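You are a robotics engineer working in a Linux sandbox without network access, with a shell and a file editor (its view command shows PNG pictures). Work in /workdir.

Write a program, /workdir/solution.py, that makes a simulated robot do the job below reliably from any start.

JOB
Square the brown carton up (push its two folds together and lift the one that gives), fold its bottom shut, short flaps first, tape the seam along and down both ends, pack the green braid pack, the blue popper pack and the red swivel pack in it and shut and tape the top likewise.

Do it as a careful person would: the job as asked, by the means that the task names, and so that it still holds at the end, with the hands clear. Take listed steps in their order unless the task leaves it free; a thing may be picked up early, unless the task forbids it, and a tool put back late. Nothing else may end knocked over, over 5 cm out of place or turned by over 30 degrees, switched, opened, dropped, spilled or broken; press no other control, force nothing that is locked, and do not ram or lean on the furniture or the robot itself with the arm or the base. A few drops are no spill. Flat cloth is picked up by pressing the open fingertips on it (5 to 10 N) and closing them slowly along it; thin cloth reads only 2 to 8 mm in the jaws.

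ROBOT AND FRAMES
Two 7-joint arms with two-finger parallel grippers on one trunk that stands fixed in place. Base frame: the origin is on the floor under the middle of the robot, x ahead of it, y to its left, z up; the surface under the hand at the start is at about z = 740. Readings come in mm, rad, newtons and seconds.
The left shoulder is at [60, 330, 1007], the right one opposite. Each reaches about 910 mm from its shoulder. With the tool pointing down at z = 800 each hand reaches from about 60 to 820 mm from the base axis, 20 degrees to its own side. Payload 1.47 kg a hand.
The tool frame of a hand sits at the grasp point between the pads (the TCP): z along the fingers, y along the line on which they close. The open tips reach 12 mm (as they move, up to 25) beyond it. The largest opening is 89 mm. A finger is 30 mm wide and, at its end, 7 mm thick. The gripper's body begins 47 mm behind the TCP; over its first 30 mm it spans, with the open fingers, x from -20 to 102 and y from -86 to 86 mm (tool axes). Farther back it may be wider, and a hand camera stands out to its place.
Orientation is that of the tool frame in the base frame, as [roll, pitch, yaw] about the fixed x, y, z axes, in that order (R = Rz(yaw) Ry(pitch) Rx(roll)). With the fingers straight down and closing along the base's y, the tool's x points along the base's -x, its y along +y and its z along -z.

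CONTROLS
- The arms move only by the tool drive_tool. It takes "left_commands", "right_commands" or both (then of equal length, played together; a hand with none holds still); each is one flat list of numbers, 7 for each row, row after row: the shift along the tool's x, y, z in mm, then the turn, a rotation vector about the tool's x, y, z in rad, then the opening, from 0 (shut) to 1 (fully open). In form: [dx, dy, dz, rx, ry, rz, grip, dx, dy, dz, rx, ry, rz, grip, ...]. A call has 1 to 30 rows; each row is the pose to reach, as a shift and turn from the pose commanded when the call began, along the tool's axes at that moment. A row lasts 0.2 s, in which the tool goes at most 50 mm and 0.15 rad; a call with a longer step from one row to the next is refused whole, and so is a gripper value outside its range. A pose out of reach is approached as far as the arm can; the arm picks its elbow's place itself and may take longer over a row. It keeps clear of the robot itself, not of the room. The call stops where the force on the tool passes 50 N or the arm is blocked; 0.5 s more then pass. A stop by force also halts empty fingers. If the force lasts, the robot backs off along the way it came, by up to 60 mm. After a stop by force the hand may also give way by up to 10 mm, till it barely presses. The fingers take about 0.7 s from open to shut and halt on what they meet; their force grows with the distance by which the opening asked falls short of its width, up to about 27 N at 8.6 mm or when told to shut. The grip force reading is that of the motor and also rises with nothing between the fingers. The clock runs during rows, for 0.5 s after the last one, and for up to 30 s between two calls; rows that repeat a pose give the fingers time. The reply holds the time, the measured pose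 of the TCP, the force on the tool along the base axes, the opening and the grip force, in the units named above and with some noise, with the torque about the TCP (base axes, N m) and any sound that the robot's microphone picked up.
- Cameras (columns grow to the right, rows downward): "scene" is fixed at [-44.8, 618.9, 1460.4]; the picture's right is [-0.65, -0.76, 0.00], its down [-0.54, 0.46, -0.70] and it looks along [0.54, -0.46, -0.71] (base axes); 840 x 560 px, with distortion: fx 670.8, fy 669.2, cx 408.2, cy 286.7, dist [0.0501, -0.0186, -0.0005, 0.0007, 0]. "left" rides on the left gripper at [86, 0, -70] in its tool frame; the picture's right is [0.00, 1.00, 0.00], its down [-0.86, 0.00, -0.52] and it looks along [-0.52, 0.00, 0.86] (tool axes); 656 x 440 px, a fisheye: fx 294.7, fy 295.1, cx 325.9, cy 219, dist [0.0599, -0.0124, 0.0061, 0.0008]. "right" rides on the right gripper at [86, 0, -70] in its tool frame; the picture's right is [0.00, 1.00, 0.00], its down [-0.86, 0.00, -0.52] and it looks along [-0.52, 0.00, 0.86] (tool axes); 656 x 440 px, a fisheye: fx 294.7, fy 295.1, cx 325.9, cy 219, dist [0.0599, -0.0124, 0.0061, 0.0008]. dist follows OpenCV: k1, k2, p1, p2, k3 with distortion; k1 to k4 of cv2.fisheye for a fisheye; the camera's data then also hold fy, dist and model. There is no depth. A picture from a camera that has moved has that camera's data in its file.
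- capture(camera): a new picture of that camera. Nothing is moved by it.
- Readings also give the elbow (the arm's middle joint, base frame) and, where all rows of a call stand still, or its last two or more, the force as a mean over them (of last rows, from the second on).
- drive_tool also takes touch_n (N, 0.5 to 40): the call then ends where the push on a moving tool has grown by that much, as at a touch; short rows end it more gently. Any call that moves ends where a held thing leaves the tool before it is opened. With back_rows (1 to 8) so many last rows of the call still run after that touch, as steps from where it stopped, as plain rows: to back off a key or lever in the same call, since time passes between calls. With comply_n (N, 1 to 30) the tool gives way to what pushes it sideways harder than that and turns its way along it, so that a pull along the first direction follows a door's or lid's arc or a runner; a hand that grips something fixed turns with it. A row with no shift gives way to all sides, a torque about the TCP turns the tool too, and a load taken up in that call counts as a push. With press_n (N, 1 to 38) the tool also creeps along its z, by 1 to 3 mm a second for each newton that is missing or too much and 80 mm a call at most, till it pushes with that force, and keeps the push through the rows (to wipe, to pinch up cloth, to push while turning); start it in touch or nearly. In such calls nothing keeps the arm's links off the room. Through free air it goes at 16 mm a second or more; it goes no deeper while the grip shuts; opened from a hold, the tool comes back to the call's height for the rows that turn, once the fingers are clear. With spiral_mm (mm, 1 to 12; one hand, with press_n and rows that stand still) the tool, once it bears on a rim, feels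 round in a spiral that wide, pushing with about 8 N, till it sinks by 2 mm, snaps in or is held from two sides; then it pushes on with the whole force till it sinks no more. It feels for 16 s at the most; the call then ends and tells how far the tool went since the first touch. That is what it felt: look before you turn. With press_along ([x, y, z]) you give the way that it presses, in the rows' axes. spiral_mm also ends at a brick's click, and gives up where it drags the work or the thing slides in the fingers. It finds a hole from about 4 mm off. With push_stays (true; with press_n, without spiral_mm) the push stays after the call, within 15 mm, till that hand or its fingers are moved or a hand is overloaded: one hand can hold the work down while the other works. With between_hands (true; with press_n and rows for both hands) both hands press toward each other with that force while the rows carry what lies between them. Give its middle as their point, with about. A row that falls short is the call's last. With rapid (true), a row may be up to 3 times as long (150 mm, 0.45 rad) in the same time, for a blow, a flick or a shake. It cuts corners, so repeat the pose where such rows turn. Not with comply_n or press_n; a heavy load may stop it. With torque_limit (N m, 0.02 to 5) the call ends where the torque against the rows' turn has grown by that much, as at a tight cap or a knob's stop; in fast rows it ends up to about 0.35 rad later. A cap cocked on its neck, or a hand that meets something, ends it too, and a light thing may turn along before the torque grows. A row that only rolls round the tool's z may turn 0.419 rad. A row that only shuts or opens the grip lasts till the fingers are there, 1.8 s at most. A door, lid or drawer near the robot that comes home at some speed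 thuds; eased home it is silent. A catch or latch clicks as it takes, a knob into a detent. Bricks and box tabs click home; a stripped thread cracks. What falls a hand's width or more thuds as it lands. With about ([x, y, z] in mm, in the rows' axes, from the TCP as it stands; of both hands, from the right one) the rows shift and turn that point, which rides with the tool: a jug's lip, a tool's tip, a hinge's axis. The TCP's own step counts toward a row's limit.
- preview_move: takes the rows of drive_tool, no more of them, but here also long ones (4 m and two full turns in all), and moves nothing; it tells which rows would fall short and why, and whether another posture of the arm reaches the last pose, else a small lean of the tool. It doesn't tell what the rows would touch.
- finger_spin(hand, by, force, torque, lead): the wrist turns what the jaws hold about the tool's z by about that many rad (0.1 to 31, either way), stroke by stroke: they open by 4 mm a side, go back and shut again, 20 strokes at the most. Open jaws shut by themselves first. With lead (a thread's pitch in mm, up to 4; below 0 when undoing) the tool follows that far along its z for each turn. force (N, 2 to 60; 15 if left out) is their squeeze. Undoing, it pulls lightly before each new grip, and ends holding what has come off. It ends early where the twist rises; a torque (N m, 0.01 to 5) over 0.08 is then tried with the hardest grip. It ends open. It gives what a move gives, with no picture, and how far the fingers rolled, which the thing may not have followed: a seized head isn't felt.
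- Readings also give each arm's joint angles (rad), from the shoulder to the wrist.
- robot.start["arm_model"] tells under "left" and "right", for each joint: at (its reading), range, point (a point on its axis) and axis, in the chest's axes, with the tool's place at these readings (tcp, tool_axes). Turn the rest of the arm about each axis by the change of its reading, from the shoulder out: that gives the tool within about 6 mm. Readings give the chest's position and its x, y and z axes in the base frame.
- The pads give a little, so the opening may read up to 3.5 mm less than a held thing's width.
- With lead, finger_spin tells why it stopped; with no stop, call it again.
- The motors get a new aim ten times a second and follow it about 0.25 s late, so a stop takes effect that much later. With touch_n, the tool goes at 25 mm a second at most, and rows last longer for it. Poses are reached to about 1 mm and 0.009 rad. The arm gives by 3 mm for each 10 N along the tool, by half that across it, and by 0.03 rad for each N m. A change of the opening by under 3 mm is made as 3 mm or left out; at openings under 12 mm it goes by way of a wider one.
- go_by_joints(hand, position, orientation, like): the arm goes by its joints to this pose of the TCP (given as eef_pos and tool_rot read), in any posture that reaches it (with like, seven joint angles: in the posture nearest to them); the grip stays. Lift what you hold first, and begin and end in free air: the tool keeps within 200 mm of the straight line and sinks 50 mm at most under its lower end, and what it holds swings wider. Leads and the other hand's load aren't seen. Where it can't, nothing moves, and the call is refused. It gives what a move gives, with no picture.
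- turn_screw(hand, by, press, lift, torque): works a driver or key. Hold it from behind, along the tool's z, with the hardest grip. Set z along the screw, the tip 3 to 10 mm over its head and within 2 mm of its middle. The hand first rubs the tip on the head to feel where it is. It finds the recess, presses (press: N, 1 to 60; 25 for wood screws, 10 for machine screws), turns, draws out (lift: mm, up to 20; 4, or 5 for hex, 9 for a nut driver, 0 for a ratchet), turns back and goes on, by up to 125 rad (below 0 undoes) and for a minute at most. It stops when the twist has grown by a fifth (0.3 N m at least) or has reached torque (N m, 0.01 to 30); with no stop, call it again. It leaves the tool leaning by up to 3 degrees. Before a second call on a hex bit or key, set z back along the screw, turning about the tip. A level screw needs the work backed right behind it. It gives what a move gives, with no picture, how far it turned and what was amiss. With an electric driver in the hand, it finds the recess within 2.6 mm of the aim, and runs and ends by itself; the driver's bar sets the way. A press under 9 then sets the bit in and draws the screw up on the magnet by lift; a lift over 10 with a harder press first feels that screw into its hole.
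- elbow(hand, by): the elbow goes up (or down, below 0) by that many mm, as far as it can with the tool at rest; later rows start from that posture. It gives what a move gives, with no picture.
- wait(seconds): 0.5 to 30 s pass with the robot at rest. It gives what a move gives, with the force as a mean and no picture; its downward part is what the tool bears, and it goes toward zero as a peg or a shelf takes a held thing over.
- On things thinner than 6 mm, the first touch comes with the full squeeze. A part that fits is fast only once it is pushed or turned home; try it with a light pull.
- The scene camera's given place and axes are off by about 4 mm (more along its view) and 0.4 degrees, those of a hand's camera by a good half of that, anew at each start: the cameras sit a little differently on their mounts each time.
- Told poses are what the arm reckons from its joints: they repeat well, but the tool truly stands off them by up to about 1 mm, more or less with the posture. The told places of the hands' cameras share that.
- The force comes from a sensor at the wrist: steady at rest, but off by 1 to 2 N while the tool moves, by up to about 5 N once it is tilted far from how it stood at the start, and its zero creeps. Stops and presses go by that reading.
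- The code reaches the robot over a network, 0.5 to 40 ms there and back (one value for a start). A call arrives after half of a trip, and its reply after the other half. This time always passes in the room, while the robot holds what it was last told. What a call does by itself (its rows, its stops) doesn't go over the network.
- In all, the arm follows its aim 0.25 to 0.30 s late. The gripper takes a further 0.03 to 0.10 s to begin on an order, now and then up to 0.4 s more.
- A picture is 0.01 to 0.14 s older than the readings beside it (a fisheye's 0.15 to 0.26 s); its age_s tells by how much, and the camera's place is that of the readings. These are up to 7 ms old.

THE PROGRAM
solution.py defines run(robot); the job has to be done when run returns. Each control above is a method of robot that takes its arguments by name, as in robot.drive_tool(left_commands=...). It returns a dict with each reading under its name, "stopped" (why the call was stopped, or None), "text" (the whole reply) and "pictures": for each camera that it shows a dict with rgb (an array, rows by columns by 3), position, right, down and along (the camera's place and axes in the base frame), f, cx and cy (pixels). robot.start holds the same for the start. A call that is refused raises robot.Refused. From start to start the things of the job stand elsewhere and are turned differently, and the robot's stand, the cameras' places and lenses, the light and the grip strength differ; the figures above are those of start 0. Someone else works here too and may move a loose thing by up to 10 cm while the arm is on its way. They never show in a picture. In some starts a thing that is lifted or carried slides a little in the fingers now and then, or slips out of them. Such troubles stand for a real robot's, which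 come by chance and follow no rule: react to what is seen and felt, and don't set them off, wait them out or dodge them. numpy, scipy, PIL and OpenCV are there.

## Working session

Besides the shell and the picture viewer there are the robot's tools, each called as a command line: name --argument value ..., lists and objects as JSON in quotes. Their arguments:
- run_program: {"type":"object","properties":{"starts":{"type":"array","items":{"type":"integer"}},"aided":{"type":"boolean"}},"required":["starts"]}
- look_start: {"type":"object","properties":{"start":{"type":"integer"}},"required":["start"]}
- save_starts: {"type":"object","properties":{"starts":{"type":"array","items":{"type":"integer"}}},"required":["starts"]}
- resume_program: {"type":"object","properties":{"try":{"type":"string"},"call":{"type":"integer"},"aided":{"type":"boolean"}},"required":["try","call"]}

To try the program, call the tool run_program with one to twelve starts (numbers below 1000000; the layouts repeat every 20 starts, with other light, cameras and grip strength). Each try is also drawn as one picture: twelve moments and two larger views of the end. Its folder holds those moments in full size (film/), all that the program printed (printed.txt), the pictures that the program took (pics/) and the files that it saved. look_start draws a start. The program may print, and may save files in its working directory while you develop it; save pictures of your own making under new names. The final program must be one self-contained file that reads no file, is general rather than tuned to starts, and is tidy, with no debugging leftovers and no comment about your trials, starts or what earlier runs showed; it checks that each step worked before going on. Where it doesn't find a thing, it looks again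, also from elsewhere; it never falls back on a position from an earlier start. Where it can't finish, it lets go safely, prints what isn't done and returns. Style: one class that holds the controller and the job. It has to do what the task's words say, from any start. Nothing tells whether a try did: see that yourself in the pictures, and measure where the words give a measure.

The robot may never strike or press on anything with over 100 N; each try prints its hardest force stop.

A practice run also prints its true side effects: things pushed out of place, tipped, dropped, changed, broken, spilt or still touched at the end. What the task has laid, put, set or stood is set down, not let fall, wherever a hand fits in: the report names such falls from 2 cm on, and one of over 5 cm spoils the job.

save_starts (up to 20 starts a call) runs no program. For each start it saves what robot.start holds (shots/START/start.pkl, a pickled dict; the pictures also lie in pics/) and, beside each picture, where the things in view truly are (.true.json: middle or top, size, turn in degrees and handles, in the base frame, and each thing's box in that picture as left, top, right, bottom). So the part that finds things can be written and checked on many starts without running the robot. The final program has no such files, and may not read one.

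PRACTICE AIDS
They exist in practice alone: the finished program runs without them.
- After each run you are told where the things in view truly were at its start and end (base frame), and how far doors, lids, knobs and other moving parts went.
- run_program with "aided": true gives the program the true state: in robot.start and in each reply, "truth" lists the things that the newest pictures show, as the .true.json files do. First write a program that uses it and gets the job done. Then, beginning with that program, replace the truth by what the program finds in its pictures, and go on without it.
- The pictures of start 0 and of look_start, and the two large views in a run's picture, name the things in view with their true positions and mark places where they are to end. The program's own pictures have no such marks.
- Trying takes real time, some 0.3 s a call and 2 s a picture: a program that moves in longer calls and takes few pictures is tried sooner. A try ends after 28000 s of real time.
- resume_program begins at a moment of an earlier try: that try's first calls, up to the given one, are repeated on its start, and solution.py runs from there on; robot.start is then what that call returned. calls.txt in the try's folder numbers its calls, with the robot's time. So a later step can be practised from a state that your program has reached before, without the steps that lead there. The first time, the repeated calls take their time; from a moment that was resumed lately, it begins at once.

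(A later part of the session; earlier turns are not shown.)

```bash
cd /workdir; ls; ls src dev; wc -l src/*; cat src/a_head.py src/b_motion.py
```

```text
__pycache__
dev
pics
runs
shots
solution.py
src
start0
tmp
dev:
base.py
crop.py
e1.py
e10.py
e11.py
e12.py
e2.py
e3.py
e4.py
e5.py
e6.py
e7.py
e8.py
e9.py
ed.py
ev.py
ev2.py
ev3.py
ev4.py
ev5.py
ev6.py
exp.py
gun.py
kin.py
lay.py
lg
mk.sh
off.py
t1.py
tools.py
vw.py

src:
a_head.py
b_motion.py
c_arms.py
e_job.py
f_tape.py
g_run.py
mk.py
z_dev.py
  132 src/a_head.py
  160 src/b_motion.py
   80 src/c_arms.py
  253 src/e_job.py
  172 src/f_tape.py
   16 src/g_run.py
   16 src/mk.py
  147 src/z_dev.py
  976 total
"""Squares a flat carton, shuts and tapes its bottom, packs three packs in it, shuts and tapes its top.

Lengths are in mm and angles in degrees; poses are 4 x 4 matrices in the base frame.
"""
import itertools
import re

import cv2
import numpy as np
from scipy.optimize import least_squares
from scipy.spatial.transform import Rotation

X, Y, Z = np.eye(3)
HANDS = ('left', 'right')
SIDE = {'left': 1, 'right': -1}
OTHER = {'left': 'right', 'right': 'left'}
TABLE = 740.
inv = np.linalg.inv
norm = np.linalg.norm


def sin(angle):
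    return np.sin(np.radians(angle))


def cos(angle):
    return np.cos(np.radians(angle))


def unit(v):
    return np.asarray(v, float) / norm(v)


def wrap(angle, period=360):
    return (angle + period / 2) % period - period / 2


def rot(axis, angle):
    return Rotation.from_rotvec(unit(axis) * np.radians(angle)).as_matrix()


def aim(z, x):
    """The orientation with this z axis and its x axis nearest to x."""
    z = unit(z)
    x = unit(x - z * np.dot(x, z))
    return np.column_stack([x, np.cross(z, x), z])


def pose(p, R=np.eye(3)):
    T = np.eye(4)
    T[:3, :3], T[:3, 3] = R, p
    return T


def flat_pose(x, y, yaw, z=TABLE):
    return pose([x, y, z], rot(Z, yaw))


def heading(T):
    return np.degrees(np.arctan2(T[1, 0], T[0, 0]))


def shift(v, T):
    return pose(v) @ T


def place(T, points):
    return np.asarray(points, float) @ T[:3, :3].T + T[:3, 3]


def touching(point, R, spot=(0, 0, 25)):
    """The pose that puts a spot of the tool (the tip of the shut fingers) on a point."""
    return pose(point - R @ spot, R)


def viewing(camera, target, up):
    """The pose in which the hand's camera looks from one point at another."""
    R = aim(np.subtract(target, camera), up) @ aim([-.516, 0, .857], X).T
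    return touching(camera, R, (86, 0, -70))


def blend(A, B, t):
    turn = Rotation.from_matrix(A[:3, :3].T @ B[:3, :3]).as_rotvec()
    return pose(A[:3, 3] + t * (B[:3, 3] - A[:3, 3]), A[:3, :3] @ Rotation.from_rotvec(t * turn).as_matrix())


def steps_between(A, B, step, turn):
    angle = np.degrees(Rotation.from_matrix(A[:3, :3].T @ B[:3, :3]).magnitude())
    return max(1, int(np.ceil(max(norm(B[:3, 3] - A[:3, 3]) / step, angle / turn) - 1e-6)))


def refine(way, step, turn):
    """The same way through poses that lie at most a step and a turn apart."""
    poses = [way[0]]
    for A, B in zip(way, way[1:]):
        n = steps_between(A, B, step, turn)
        poses += [blend(A, B, k / n) for k in range(1, n + 1)]
    return poses


def carried(T, balls):
    return np.hstack([place(T, balls[:, :3]), balls[:, 3:]])


UPRIGHT = aim(-Z, X)        # fingers down, camera toward x
NOTHING = np.zeros((0, 4))

# Balls (x, y, z, radius) that fill the gripper, in the tool frame.
GRIPPER_BALLS = np.array([[0, 0, -247, 50], [0, 0, -185, 42], [0, 0, -120, 48], [0, 28, -70, 32], [0, -28, -70, 32],
                          [90, 0, -82, 20], [-42, 0, -99, 22], [0, 0, -15, 20]], float)

# The mast between the arms, with its head.
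MAST_BALLS = np.array([[-100, 0, z, 35] for z in range(800, 1500, 70)] + [[-80, 0, 1540, 60], [-10, 0, 1530, 60]], float)

# The flat carton: its frame lies under the middle of its lower long wall, y along the walls.
LEFT_FOLD, RIGHT_FOLD, FLAT_DEPTH = 120., -289., 135.5
# The squared carton, from its middle: x across the seam, y along it, z toward the top.
HALF_WIDTH, HALF_LENGTH, HALF_HEIGHT = 88.3, 123.3, 52.3
SHORT_HINGE, SHORT_FLAP = np.array([0, 120., 46.5]), 85.
LONG_HINGE, LONG_FLAP = np.array([86., 0, 50.5]), 86.
MIDDLE_HEIGHT = {0: 52.3, 90: 88., 180: 136., 270: 88.}     # over the table, by its roll about the seam's axis
TAPING_YAW = -30.

# The tape gun as it lies: x from the handle to the head, z up from its middle plane.
GUN_HEIGHT = 29.
ROLLER, ROLLER_RADIUS = np.array([142., -50, 0]), 12.5
GUN_GRASP = pose([-52, -17, 3], aim([sin(42), 0, -cos(42)], X))
GUN_BALLS = np.array([[142, -50, 0, 26], [100, -30, 0, 30], [36, 11, 0, 58], [-50, -17, 0, 20], [-95, -17, 0, 20],
                      [-138, -17, 0, 20]], float)

BOARD, BOARD_SIZE = TABLE + 14, (170, 280)
PACKS = {'green': (85, 52, 30), 'blue': (135, 42, 32), 'red': (72, 48, 26)}


class CartonPacker:
    """The controller of both arms and the job. A step that fails raises RuntimeError."""

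    def __init__(self, robot):
        self.robot = robot
        self.state = dict(robot.start)
        self.arm_model = robot.start['arm_model']
        self.chest = np.array(robot.start['chest position'], float)
        self.aimed = {hand: self.at(hand) for hand in HANDS}
        self.grip = {hand: 1. for hand in HANDS}
        self.load = {hand: None for hand in HANDS}      # balls that fill what a hand holds
        self.heard = ''
        self.table_edge = self.spot = None
        self.back = 700.                                # the table is free up to this x
        self.flat = self.box = None                     # poses on the table
        self.roll, self.shear = 90, 0.
        self.flaps = {end: np.zeros(4) for end in (-1, 1)}      # bottom and top: two short flaps, two long ones
        self.gun = self.gun_home = self.gun_grasp = None
        self.packs = {}

    # ------------------------------------------------------------------ readings and moves

    def call(self, control, **arguments):
        reply = getattr(self.robot, control)(**arguments)
        self.state.update(reply)
        self.heard += ' '.join(re.findall('heard:.*', reply['text']))
        return reply

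    def at(self, hand):
        return pose(self.state[hand + '_eef_pos'], Rotation.from_euler('xyz', self.state[hand + '_tool_rot']).as_matrix())

    def joints(self, hand):
        return np.array(self.state[hand + '_joint angles'], float)

    def force(self, hand):
        return np.array(self.state[hand + '_ft_force'], float)

    def row(self, hand, T):
        T = inv(self.aimed[hand]) @ T
        return [*T[:3, 3].tolist(), *Rotation.from_matrix(T[:3, :3]).as_rotvec().tolist(), float(self.grip[hand])]

    def drive(self, ways, step=40, turn=8, rest=0, **options):
        """Moves hands together, each through its poses. Gives True if a touch ended the move."""
        hands, rows = list(ways), []
        ways = [[self.aimed[hand], *np.reshape(ways[hand], (-1, 4, 4))] for hand in hands]
        for legs in zip(*[zip(way, way[1:]) for way in ways]):
            n = max(steps_between(A, B, step, turn) for A, B in legs)
            rows += [[blend(A, B, k / n) for A, B in legs] for k in range(1, n + 1)]
        rows += rows[-1:] * rest
        while rows:
            commands = {hand + '_commands': [v for row in rows[:30] for v in self.row(hand, row[i])] for i, hand in enumerate(hands)}
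            reply = self.call('drive_tool', **commands, **options)
            stop = reply['stopped'] or ('out of reach' if 'out of reach' in reply['text'] else '')
            if not stop:
                self.aimed.update(zip(hands, rows[:30][-1]))
                rows = rows[30:]
                continue
            self.aimed.update({hand: self.at(hand) for hand in hands})
            if 'as much as was asked' in reply['text']:
                return True
            if 'left the tool' not in stop or any(self.load[hand] is not None for hand in hands):
                raise RuntimeError('a move was stopped: ' + stop)
            nearest = np.argmin([norm(row[0][:3, 3] - self.aimed[hands[0]][:3, 3]) for row in rows[:30]])
            rows = rows[min(nearest + 1, len(rows) - 1):]
            return self.drive({hand: [row[i] for row in rows] for i, hand in enumerate(hands)}, step, turn, **options)
        return False

    def nudge(self, hand, by, **options):
        return self.drive({hand: shift(by, self.aimed[hand])}, **options)

    def set_grip(self, **openings):
        self.grip.update(openings)
        self.drive({hand: self.aimed[hand] for hand in openings}, rest=1)

    def pushing(self, hand, direction, zero):
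        return (zero - self.force(hand)) @ direction

    def push(self, hand, direction, force, reach, zero=None):
        """Goes on along a direction until the hand pushes with a force. Gives False if it meets nothing."""
        zero = self.force(hand) if zero is None else zero
        end = shift(reach * direction, self.aimed[hand])
        if self.pushing(hand, direction, zero) < 2:
            self.drive({hand: end}, step=2.5, touch_n=2.5)
        for _ in range(12):
            missing = force - self.pushing(hand, direction, zero)
            if abs(missing) < .8 + force / 20:
                return True
            if (self.at(hand) - end)[:3, 3] @ direction > -.5 and missing > 0:
                return False
            self.nudge(hand, np.clip(.6 * missing, -6, 6) * direction, step=3, rest=1)
        return False

    def travel(self, hand, way, obstacles=NOTHING):
        """Brings a hand through free air to the start of a way, in a posture that suits the whole way."""
        load, other = self.load[hand], OTHER[hand]
        around = self.balls(other, self.joints(other)[None], self.load[other])[0]
        others = np.vstack([around, obstacles])
        here, self.aimed[hand] = self.joints(hand)[None], self.at(hand)
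        cost, passed = self.follow(hand, here, [self.aimed[hand], way[0]], around, load)
        direct = max(cost[0] + self.hazard(hand, passed[0], around).max(), self.follow(hand, passed[:, -1], way, others, load)[0][0])
        if not self.in_reach(hand, way):
            direct = np.inf
        if direct > .9:
            costs, passed = self.postures(hand, way, others, load)
            targets = passed[:, 0]
            for _ in range(8):
                here = self.joints(hand)[None]
                total = costs + np.max([self.hazard(hand, here + t * (targets - here), around) for t in np.linspace(.05, .95, 16)], 0)
                best = np.argmin(total + .05 * np.abs(targets - here).sum(1))
                if total[best] > direct - .3:
                    break
                if total[best] > 30:
                    raise RuntimeError(f'the {hand} arm finds no way')
                if self.swing(hand, targets[best]) and self.in_reach(hand, way):
                    break
                costs, direct = costs + 5 * (np.abs(targets - targets[best]).max(1) < .3), np.inf
        self.drive({hand: way[0]})

    def in_reach(self, hand, way):
        rows = [v for T in way for v in self.row(hand, T)]
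        return 'fall short' not in self.robot.preview_move(**{hand + '_commands': rows})['text']

    def swing(self, hand, posture):
        """Goes to a posture along the straight line of the joints. Gives False if the robot refuses."""
        here = self.joints(hand)
        for t in np.linspace(0, 1, int(np.abs(posture - here).max()) + 2)[1:]:
            like = here + t * (posture - here)
            (p,), (R,) = self.forward(hand, like[None])[:2]
            try:
                reply = self.call('go_by_joints', hand=hand, position=p.tolist(), like=like.tolist(),
                                  orientation=Rotation.from_matrix(R).as_euler('xyz').tolist())
            except self.robot.Refused:
                return False
            self.aimed[hand] = self.at(hand)
            if reply['stopped']:
                raise RuntimeError('a move was stopped: ' + reply['stopped'])
        return True

    def hazard(self, hand, Q, around):
        """How near postures in free air come to the other arm, the table, the things on it and the leaflet behind them."""
        balls, things = self.balls(hand, Q, self.load[hand]), [around]
        if self.box is not None:
            top = self.carton_top() - TABLE
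            things.append(carried(self.box, np.array(list(itertools.product((-50, 50), (-85, 0, 85), (top - 45, top - 110), (55,))))))
        x, z, radius = balls[..., 0], balls[..., 2], balls[..., 3]
        leaflet = np.minimum(x + radius - self.back - .3 * (z - TABLE), 1040 - z + radius)
        low = np.maximum(TABLE + 90 - z + radius, leaflet).max(1)
        far = np.maximum(np.abs(balls[..., 1]) - 750, np.maximum(-x - 100, z - 1550)).max(1)
        return 3 * self.crowding(balls, np.vstack(things), 15) + np.maximum(np.maximum(low, far), 0) / 10

    def approach(self, plan, look, obstacles=NOTHING):
        """Brings the hands to the start of their planned ways and looks again, until the thing has stayed where it was."""
        for _ in range(4):
            for hand, way in plan().items():
                self.travel(hand, way, obstacles)
            if look() < 12:
                return plan()
        raise RuntimeError('a thing is not where it was seen')
```

```bash
cd /workdir; cat src/c_arms.py src/e_job.py
```

```text
    # ------------------------------------------------------------------ arm postures

    def forward(self, hand, Q):
        """For rows of joint angles: the tool's place and axes, and each joint's point and axis."""
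        model, n = self.arm_model[hand], len(Q)
        R, t = np.tile(np.eye(3), (n, 1, 1)), np.tile(self.chest, (n, 1))
        points, axes = np.zeros((2, n, 7, 3))
        for j in range(7):
            axis, point = unit(model['axis'][j]), np.array(model['point'][j])
            points[:, j], axes[:, j] = R @ point + t, R @ axis
            K, angle = np.cross(np.eye(3), axis), (Q[:, j] - model['at'][j])[:, None, None]
            R = R @ (np.eye(3) + np.sin(angle) * K + (1 - np.cos(angle)) * (K @ K))
            t = points[:, j] - R @ point
        return R @ np.array(model['tcp']) + t, R @ np.array(model['tool_axes']).T, points, axes

    def solve(self, hand, T, Q, rounds):
        """Moves rows of joint angles toward a pose by least steps, as the arm does; also gives what is left."""
        low, high = np.array(self.arm_model[hand]['range']).T
        for k in range(rounds + 1):
            p, R, points, axes = self.forward(hand, Q)
            error = np.hstack([(T[:3, 3] - p) / 300, Rotation.from_matrix(T[:3, :3] @ R.transpose(0, 2, 1)).as_rotvec()])
            if k == rounds:
                return Q, np.abs(error).max(1)
            J = np.concatenate([np.cross(axes, p[:, None] - points) / 300, axes], 2)
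            step = (J @ np.linalg.solve(J.transpose(0, 2, 1) @ J + .001 * np.eye(6), error[..., None]))[..., 0]
            Q = np.clip(Q + step * np.minimum(1, .4 / (np.abs(step).max(1, keepdims=True) + 1e-9)), low, high)

    def balls(self, hand, Q, load=None):
        """Balls that fill the arm from the upper arm to the fingers, and its load, for rows of joint angles."""
        p, R, points, axes = self.forward(hand, Q)
        shoulder, upper, elbow, wrist = (points[:, j] for j in (1, 2, 3, 4))
        along = axes[:, 4] * np.sign(np.sum(axes[:, 4] * (wrist - elbow), 1, keepdims=True))
        centres = [shoulder + t * (upper - shoulder) for t in (.35, .7)] + [elbow]
        centres += [wrist - back * along for back in (280, 200, 130, 65, 0)]
        held = GRIPPER_BALLS if load is None else np.vstack([GRIPPER_BALLS, load])
        centres = np.concatenate([np.stack(centres, 1), p[:, None] + held[:, :3] @ R.transpose(0, 2, 1)], 1)
        radii = np.concatenate([[62, 62, 68, 56, 52, 52, 55, 55], held[:, 3]])
        return np.concatenate([centres, np.broadcast_to(radii[:, None], (len(Q), len(radii), 1))], 2)

    def strain(self, hand, Q, others, load=None):
        """How bad postures are: near a joint's end, the room, the arm's own base or other balls."""
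        low, high = np.array(self.arm_model[hand]['range']).T
        balls = self.balls(hand, Q, load)
        centres, radii = balls[..., :3], balls[..., 3]
        cost = 10 * np.maximum(.3 - np.minimum(Q - low, high - Q).min(1), 0)
        cost += 3 * np.maximum(.75 - Q[:, 3], 0) + 2 * np.maximum(Q[:, 3] - 2.7, 0)
        cost += np.maximum(1200 - centres[:, 2, 2], 0) / 300
        cost += np.maximum(TABLE + 150 - (centres[:, :8, 2] - radii[:, :8]).min(1), 0) / 40
        cost += self.crowding(balls, MAST_BALLS, 50) + np.maximum(-Q[:, 5] - .5, 0) / 2
        column = np.array([[*self.chest[:1] + 60, 330 * SIDE[hand], z, 70] for z in (820, 910, 1000)])
        cost += self.crowding(balls[:, 6:], column, 30)
        if len(others):
            cost += self.crowding(balls[:, :10], others, 70) + self.crowding(balls[:, 10:], others, 12)
        return cost

    @staticmethod
    def crowding(balls, others, margin):
        gaps = norm(balls[:, :, None, :3] - others[:, :3], axis=3) - balls[:, :, None, 3] - others[:, 3]
        return np.maximum(margin - gaps.min((1, 2)), 0) / 30

    def follow(self, hand, Q, way, others, load=None):
        """Follows a way from several postures: the worst strain of each, and the postures passed."""
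        worst, passed = np.zeros(len(Q)), []
        for T in refine(way, 45, 10):
            before, (Q, error) = Q, self.solve(hand, T, Q, 3)
            cost = self.strain(hand, Q, others, load) + 200 * np.maximum(error - .004, 0)
            worst = np.maximum(worst, cost + 10 * np.maximum(np.abs(Q - before).max(1) - .4, 0))
            passed.append(Q)
        return worst, np.stack(passed, 1)

    def postures(self, hand, way, others, load=None):
        """Postures at the start of a way: their worst strain along it and the postures they pass, best first."""
        seeds = np.random.default_rng(0).uniform([-2, -1.2, -2, .8, -2.6, -1.2, -2.6], [2, 1.2, 2, 2.6, 2.6, 2.4, 2.6], (150, 7))
        seeds[:40] = self.joints(hand) + (seeds[:40] - seeds.mean(0)) / 2
        Q, error = self.solve(hand, way[0], seeds, 25)
        Q = Q[error < max(.003, error.min() + 1e-6)]
        cost, passed = self.follow(hand, Q, way, others, load)
        order = np.argsort(cost)
        return cost[order], passed[order]

    # ------------------------------------------------------------------ squaring

    def survey(self):
        """Finds the things on the table and chooses the spot to work at."""
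        for hand, y in (('right', -150), ('left', 300)):
            self.nudge(hand, (1120 - self.at(hand)[2, 3]) * Z)
            self.travel(hand, [viewing([480, y, 1300], [500, y, TABLE], X)])
        self.find_things()
        self.choose_spot()

    def choose_spot(self):
        middle = place(self.flat, [0, (LEFT_FOLD + RIGHT_FOLD) / 2, 0])
        self.back = middle[0] + 150
        self.spot = np.array([max(self.table_edge + 135, min(middle[0] - 30, 450)),
                              np.clip(110, middle[1] - 50, middle[1] + 20)])

    def make_room(self):
        """Draws the flat carton away from the board if a finger wouldn't fit between them."""
        for _ in range(3):
            short = 36 - self.gap_to_board()
            if short < 4:
                return
            middle = (LEFT_FOLD + RIGHT_FOLD) / 2

            def plan():
                return {'left': [self.flat @ touching([0, middle + y, z], UPRIGHT, (0, 0, 12))
                                 for y, z in ((0, 200), (0, 25), (short, 25), (short, 200))]}
            way = self.approach(plan, self.find_flat)['left']
            self.drive({'left': way[1]})
            if not self.push('left', -Z, 10, 25):
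                raise RuntimeError('the flat carton was not felt')
            self.nudge('left', self.flat[:3, 1] * (short + 3), step=5)
            self.drive({'left': way[2:]}, step=20)
            self.find_flat()
        raise RuntimeError('no room beside the flat carton')

    def square(self):
        self.make_room()
        self.raise_walls()
        for hold in (6, 20, 30):
            self.set_creases(hold)
            self.watch()
            if self.shear > -3:
                break
        if abs(self.shear) > 8:
            raise RuntimeError('the carton does not stay square')

    def raise_walls(self):
        """Pushes the two folds together and lifts the right one till the walls stand; then the left hand holds them."""
        def blocker(out, up=0, tilt=0):
            return self.flat @ touching([0, LEFT_FOLD + 8 - tilt / 12 + out, 1.5 + tilt / 12 + up], rot(X, -tilt) @ UPRIGHT)

        def lifter(out, up=0, angle=2):
            return self.flat @ touching([0, RIGHT_FOLD + 163 - 171 * cos(angle) - out,
                                         2.5 + 171 * (sin(angle) - sin(2)) - angle / 9 + up], UPRIGHT)

        # The walls' angle, the squeeze and how far the carton has slid to the right.
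        stages = ((2, 8, 0), (6, 16, 0), (10, 22, 0), (15, 18, 3), (25, 12, 10), (35, 8, 20), (50, 5, 45), (65, 3, 75),
                  (80, 2, 100), (90, 2, 110))

        def plan():
            return {'right': [lifter(9, 170), lifter(9, 12)] + [lifter(slid - lead / 2, 0, a) for a, lead, slid in stages],
                    'left': [blocker(14, 170), blocker(14, 12)] + [blocker(-slid - lead / 2, 0, np.clip(a - 30, 0, 45))
                                                                    for a, lead, slid in stages]}
        self.set_grip(left=0, right=0)
        ways = self.approach(plan, self.find_flat)
        self.drive({hand: shift(25 * Z, ways[hand][1]) for hand in HANDS})
        zero = {hand: self.force(hand) for hand in HANDS}
        if self.drive({'left': blocker(14, 1.5), 'right': lifter(9, 1.5)}, step=4, touch_n=4):
            raise RuntimeError('the fingers did not get down beside the folds')
        self.drive({'left': blocker(14), 'right': lifter(9)})
        for k in range(2, len(stages) + 2):
            self.drive({hand: ways[hand][k] for hand in HANDS}, step=6)
            if not 1 < self.pushing('left', -self.flat[:3, 1], zero['left']) < 42 and k < 8:
                raise RuntimeError('the walls did not rise')
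        self.box, self.flat = self.flat @ pose([0, -112, 0]), None
        if not self.push('right', -Z, 7, 20, zero['right']):
            raise RuntimeError('the raised fold was lost')
        self.drive({'left': [shift(self.box[:3, :3] @ [0, 40, 40], self.aimed['left']), self.on_tube(90, 60, 170)]})

    def on_tube(self, angle, up, y=30):
        """The left fingertip over the upper wall of the lying carton, whose end walls stand at an angle."""
        return self.box @ touching([0, y - 169 * cos(angle), 7 + 169 * sin(angle) + up], UPRIGHT)

    def set_creases(self, hold):
        """Leans the walls far past square and holds them there, so that they spring back to square."""
        angle = 90 + self.shear
        self.travel('left', [self.on_tube(angle, 60), self.on_tube(angle, 0), self.on_tube(135, 0)])
        self.drive({'left': self.on_tube(angle, 12)})
        if not self.push('left', -Z, 5, 25):
            raise RuntimeError('the upper wall was not felt')
        sunk = (self.aimed['left'] - self.on_tube(angle, 0))[2, 3]
        if self.at('right')[2, 3] < 1000:
            self.nudge('right', self.box[:3, :3] @ [0, -8, 15], step=5)
            self.nudge('right', self.box[:3, :3] @ [0, -60, 80])
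        self.drive({'left': [self.on_tube(a, sunk) for a in np.linspace(angle, 133, 10)]}, step=6)
        self.call('wait', seconds=hold)
        self.drive({'left': [self.on_tube(a, sunk + (133 - a) / 6) for a in np.linspace(133, 88, 10)]}, step=6)
        self.drive({'left': self.on_tube(88, 90)}, step=20)
        self.shear = 0.

    # ------------------------------------------------------------------ turning and folding

    def upper_end(self):
        return {0: 1, 180: -1}.get(self.roll)

    def lid(self):
        """The frame in the middle of the upper face, as it lies when the flaps are shut."""
        return shift((MIDDLE_HEIGHT[self.roll] + HALF_HEIGHT) * Z, self.box)

    def carton_top(self):
        if self.upper_end() is None:
            return TABLE + 2 * HALF_WIDTH
        return self.lid()[2, 3] + LONG_FLAP * cos(min(90, self.flaps[self.upper_end()].min()))

    def watch_pose(self, hand):
        top = self.carton_top()
        middle = np.array([*self.box[:2, 3], top])
        return viewing(middle + [-100, 210 * SIDE[hand], 270], middle - 110 * Z, Z)

    def watch(self, hands=HANDS):
        """Looks at the carton from above its near corners."""
        for hand in hands:
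            self.travel(hand, [self.watch_pose(hand)])
        self.find_box(hands)

    def carry(self, yaw, roll=0):
        """Clamps the carton between the hands by its end walls and sets it down at the work spot, rolled about the seam's axis."""
        target, begun, rolled = flat_pose(*self.spot, yaw), self.roll, (self.roll + roll) % 360
        first, last = MIDDLE_HEIGHT[self.roll], MIDDLE_HEIGHT[rolled]
        high = 175 if roll else first + 8
        toward_top = 18 if 0 in (self.roll, rolled) else 0
        clear = self.carton_top() - TABLE + 60

        def clamp(hand, t, height, gap, slant=None):
            side, frame = SIDE[hand], blend(self.box, target, t)
            point = rot(Y, begun + t * roll) @ [0, side * (HALF_LENGTH + gap), toward_top] + height * Z
            R = rot(Y, (t - .5) * roll if slant is None else slant) @ aim([0, -side * cos(55), -sin(55)], -Z)
            return frame @ touching(point, R, (-15, 0, 21))

        def move(stations, **options):
            self.drive({hand: [clamp(hand, *station) for station in stations] for hand in HANDS}, **options)

        def squeeze():
            return np.mean([self.pushing(hand, -SIDE[hand] * self.box[:3, 1], zero[hand]) for hand in HANDS])

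        def plan():
            stations = ((0, clear, 70, -25), (0, first, 22), (0, high, 0), (.5, high, 0), (1, high, 0), (1, last, 0), (1, 280, 70, 0))
            return {hand: [clamp(hand, *station) for station in stations] for hand in HANDS}
        self.set_grip(left=.55, right=.55)
        self.approach(plan, self.find_box)
        move([(0, first + 50, 30), (0, first, 22)])
        zero, gap = {hand: self.force(hand) for hand in HANDS}, -2.
        move([(0, first, gap)], step=5, rest=1)
        for _ in range(3):
            if abs(squeeze() - 9) > 1.5:
                gap += np.clip(.6 * (squeeze() - 9), -4, 4)
                move([(0, first, gap)], step=3, rest=1)
        if squeeze() < 5:
            raise RuntimeError('the carton was not felt between the hands')
        move([(0, high, gap)], step=15)
        move([(t, high, gap) for t in np.linspace(0, 1, 16)[1:]], step=15)
        move([(1, last + 6, gap)], step=12)
        move([(1, last - 1, gap)], step=3)
        move([(1, last - 1, 6)], step=3)
        move([(1, last, 25)], step=10)
        self.box, self.roll = target, rolled
        move([(1, last + 40, 50), (1, self.carton_top() - TABLE + 60, 70, 0)])
        self.watch()

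    def fold(self):
        """Folds the upper end's short flaps, then its long ones."""
        for hold in (5, 12, 25):
            self.fold_short_flaps(hold)
            self.watch()
            if self.flaps[self.upper_end()][:2].min() > 66:
                break
        else:
            raise RuntimeError('the short flaps spring back too far')
        self.fold_long_flaps()
        self.watch()
        if self.flaps[self.upper_end()][2:].min() < 36:
            raise RuntimeError('the long flaps spring back too far')

    def fold_short_flaps(self, hold):
        """Folds both short flaps at once, far past shut, so that they stay nearly down."""
        def finger(hand, angle, out=0, up=0):
            side = SIDE[hand]
            R = rot(X, -10 * side) @ aim(-Z, side * Y)
            along, edge = (72, -15) if angle <= 80 else (46, 15)
            point = rot(X, side * angle) @ [0, 2 * side, along] + [0, side * (SHORT_HINGE[1] + out), SHORT_HINGE[2] - HALF_HEIGHT + up]
            return self.lid() @ touching(point, R, (edge, 0, 25))

        begin = max(0, self.flaps[self.upper_end()][:2].min() - 10)
        angles = [*np.arange(begin, 80, 10), 80, 90, 102, 115, 127]

        def plan():
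            return {hand: [finger(hand, 0, 25, 70), finger(hand, begin, 14)] + [finger(hand, a) for a in angles] for hand in HANDS}
        self.set_grip(left=0, right=0)
        ways = self.approach(plan, self.find_box)
        self.drive({hand: ways[hand][1] for hand in HANDS}, step=15)
        self.drive({hand: ways[hand][2:] for hand in HANDS}, step=8)
        self.call('wait', seconds=hold)
        self.drive({hand: [finger(hand, a) for a in (115, 102, 90, 80, 65, 50)] for hand in HANDS}, step=8)
        self.drive({hand: finger(hand, 0, 0, 80) for hand in HANDS})
        self.flaps[self.upper_end()][:2] = 74

    def on_long_flap(self, hand, angle, y, out=0, up=0):
        """The left fingertip on the far long flap, or the right one on the near one."""
        side = SIDE[hand]
        along = 76 - min(angle, 50) / 5
        point = rot(Y, -side * angle) @ [2 * side, 0, along] + [side * (LONG_HINGE[0] + 15 + out), y, LONG_HINGE[2] - HALF_HEIGHT + 4 + up]
        return self.lid() @ touching(point, rot(X, -35 * side) @ UPRIGHT)

    def fold_long_flaps(self):
        """One hand keeps the short flaps down while the other folds the far flap over them; then both fold."""
        flaps, angles = self.flaps[self.upper_end()], (0, 12, 25, 38, 50, 62, 74, 84, 93)

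        def keeper(up):
            return self.lid() @ touching([-28, 0, up - 3], rot(Y, -20) @ UPRIGHT, (0, 0, 12))

        def sweep(hand, y, angles):
            return [self.on_long_flap(hand, angle, y) for angle in angles]

        def plan():
            return {'right': [keeper(135), keeper(35), keeper(0)],
                    'left': [self.on_long_flap('left', 0, 130, 25, 70), self.on_long_flap('left', 0, 85, 12),
                             *sweep('left', 85, angles), *sweep('left', 10, (30, 93))]}
        self.set_grip(left=0, right=1)
        ways = self.approach(plan, self.find_box)
        self.drive({'right': ways['right'][1]}, step=15)
        self.drive({'right': ways['right'][2]}, step=5)
        self.drive({'left': ways['left'][1]}, step=15)
        self.drive({'left': sweep('left', 85, angles)}, step=6)
        self.call('wait', seconds=4)
        self.drive({'right': [keeper(20), keeper(135)]}, step=15)
        self.drive({'left': [*sweep('left', 85, (75, 60, 45, 30)), self.on_long_flap('left', 30, 130, 0, 70)]}, step=10)
        flaps[:3] = 90, 90, 0
        self.set_grip(right=0)

        def plan():
            return {'left': [self.on_long_flap('left', 25, 60, 0, 70), *sweep('left', 10, (25, 38, 50, 62, 74, 84, 93))],
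                    'right': [self.on_long_flap('right', 0, -50, 25, 70), self.on_long_flap('right', 0, 0, 12), *sweep('right', 0, angles)]}
        ways = self.approach(plan, self.find_box)
        self.drive({'left': ways['left'][1]}, step=15)
        self.drive({'left': ways['left'][2:]}, step=8)
        self.drive({'right': ways['right'][1]}, step=15)
        self.drive({'right': ways['right'][2:]}, step=6)
        self.call('wait', seconds=8)
        self.drive({hand: sweep(hand, y, (75, 60, 45, 30)) for hand, y in zip(HANDS, (10, 0))}, step=8)
        self.drive({hand: self.on_long_flap(hand, 25, 60 * SIDE[hand], 0, 70) for hand in HANDS})
        flaps[:] = 90, 90, 50, 50
```

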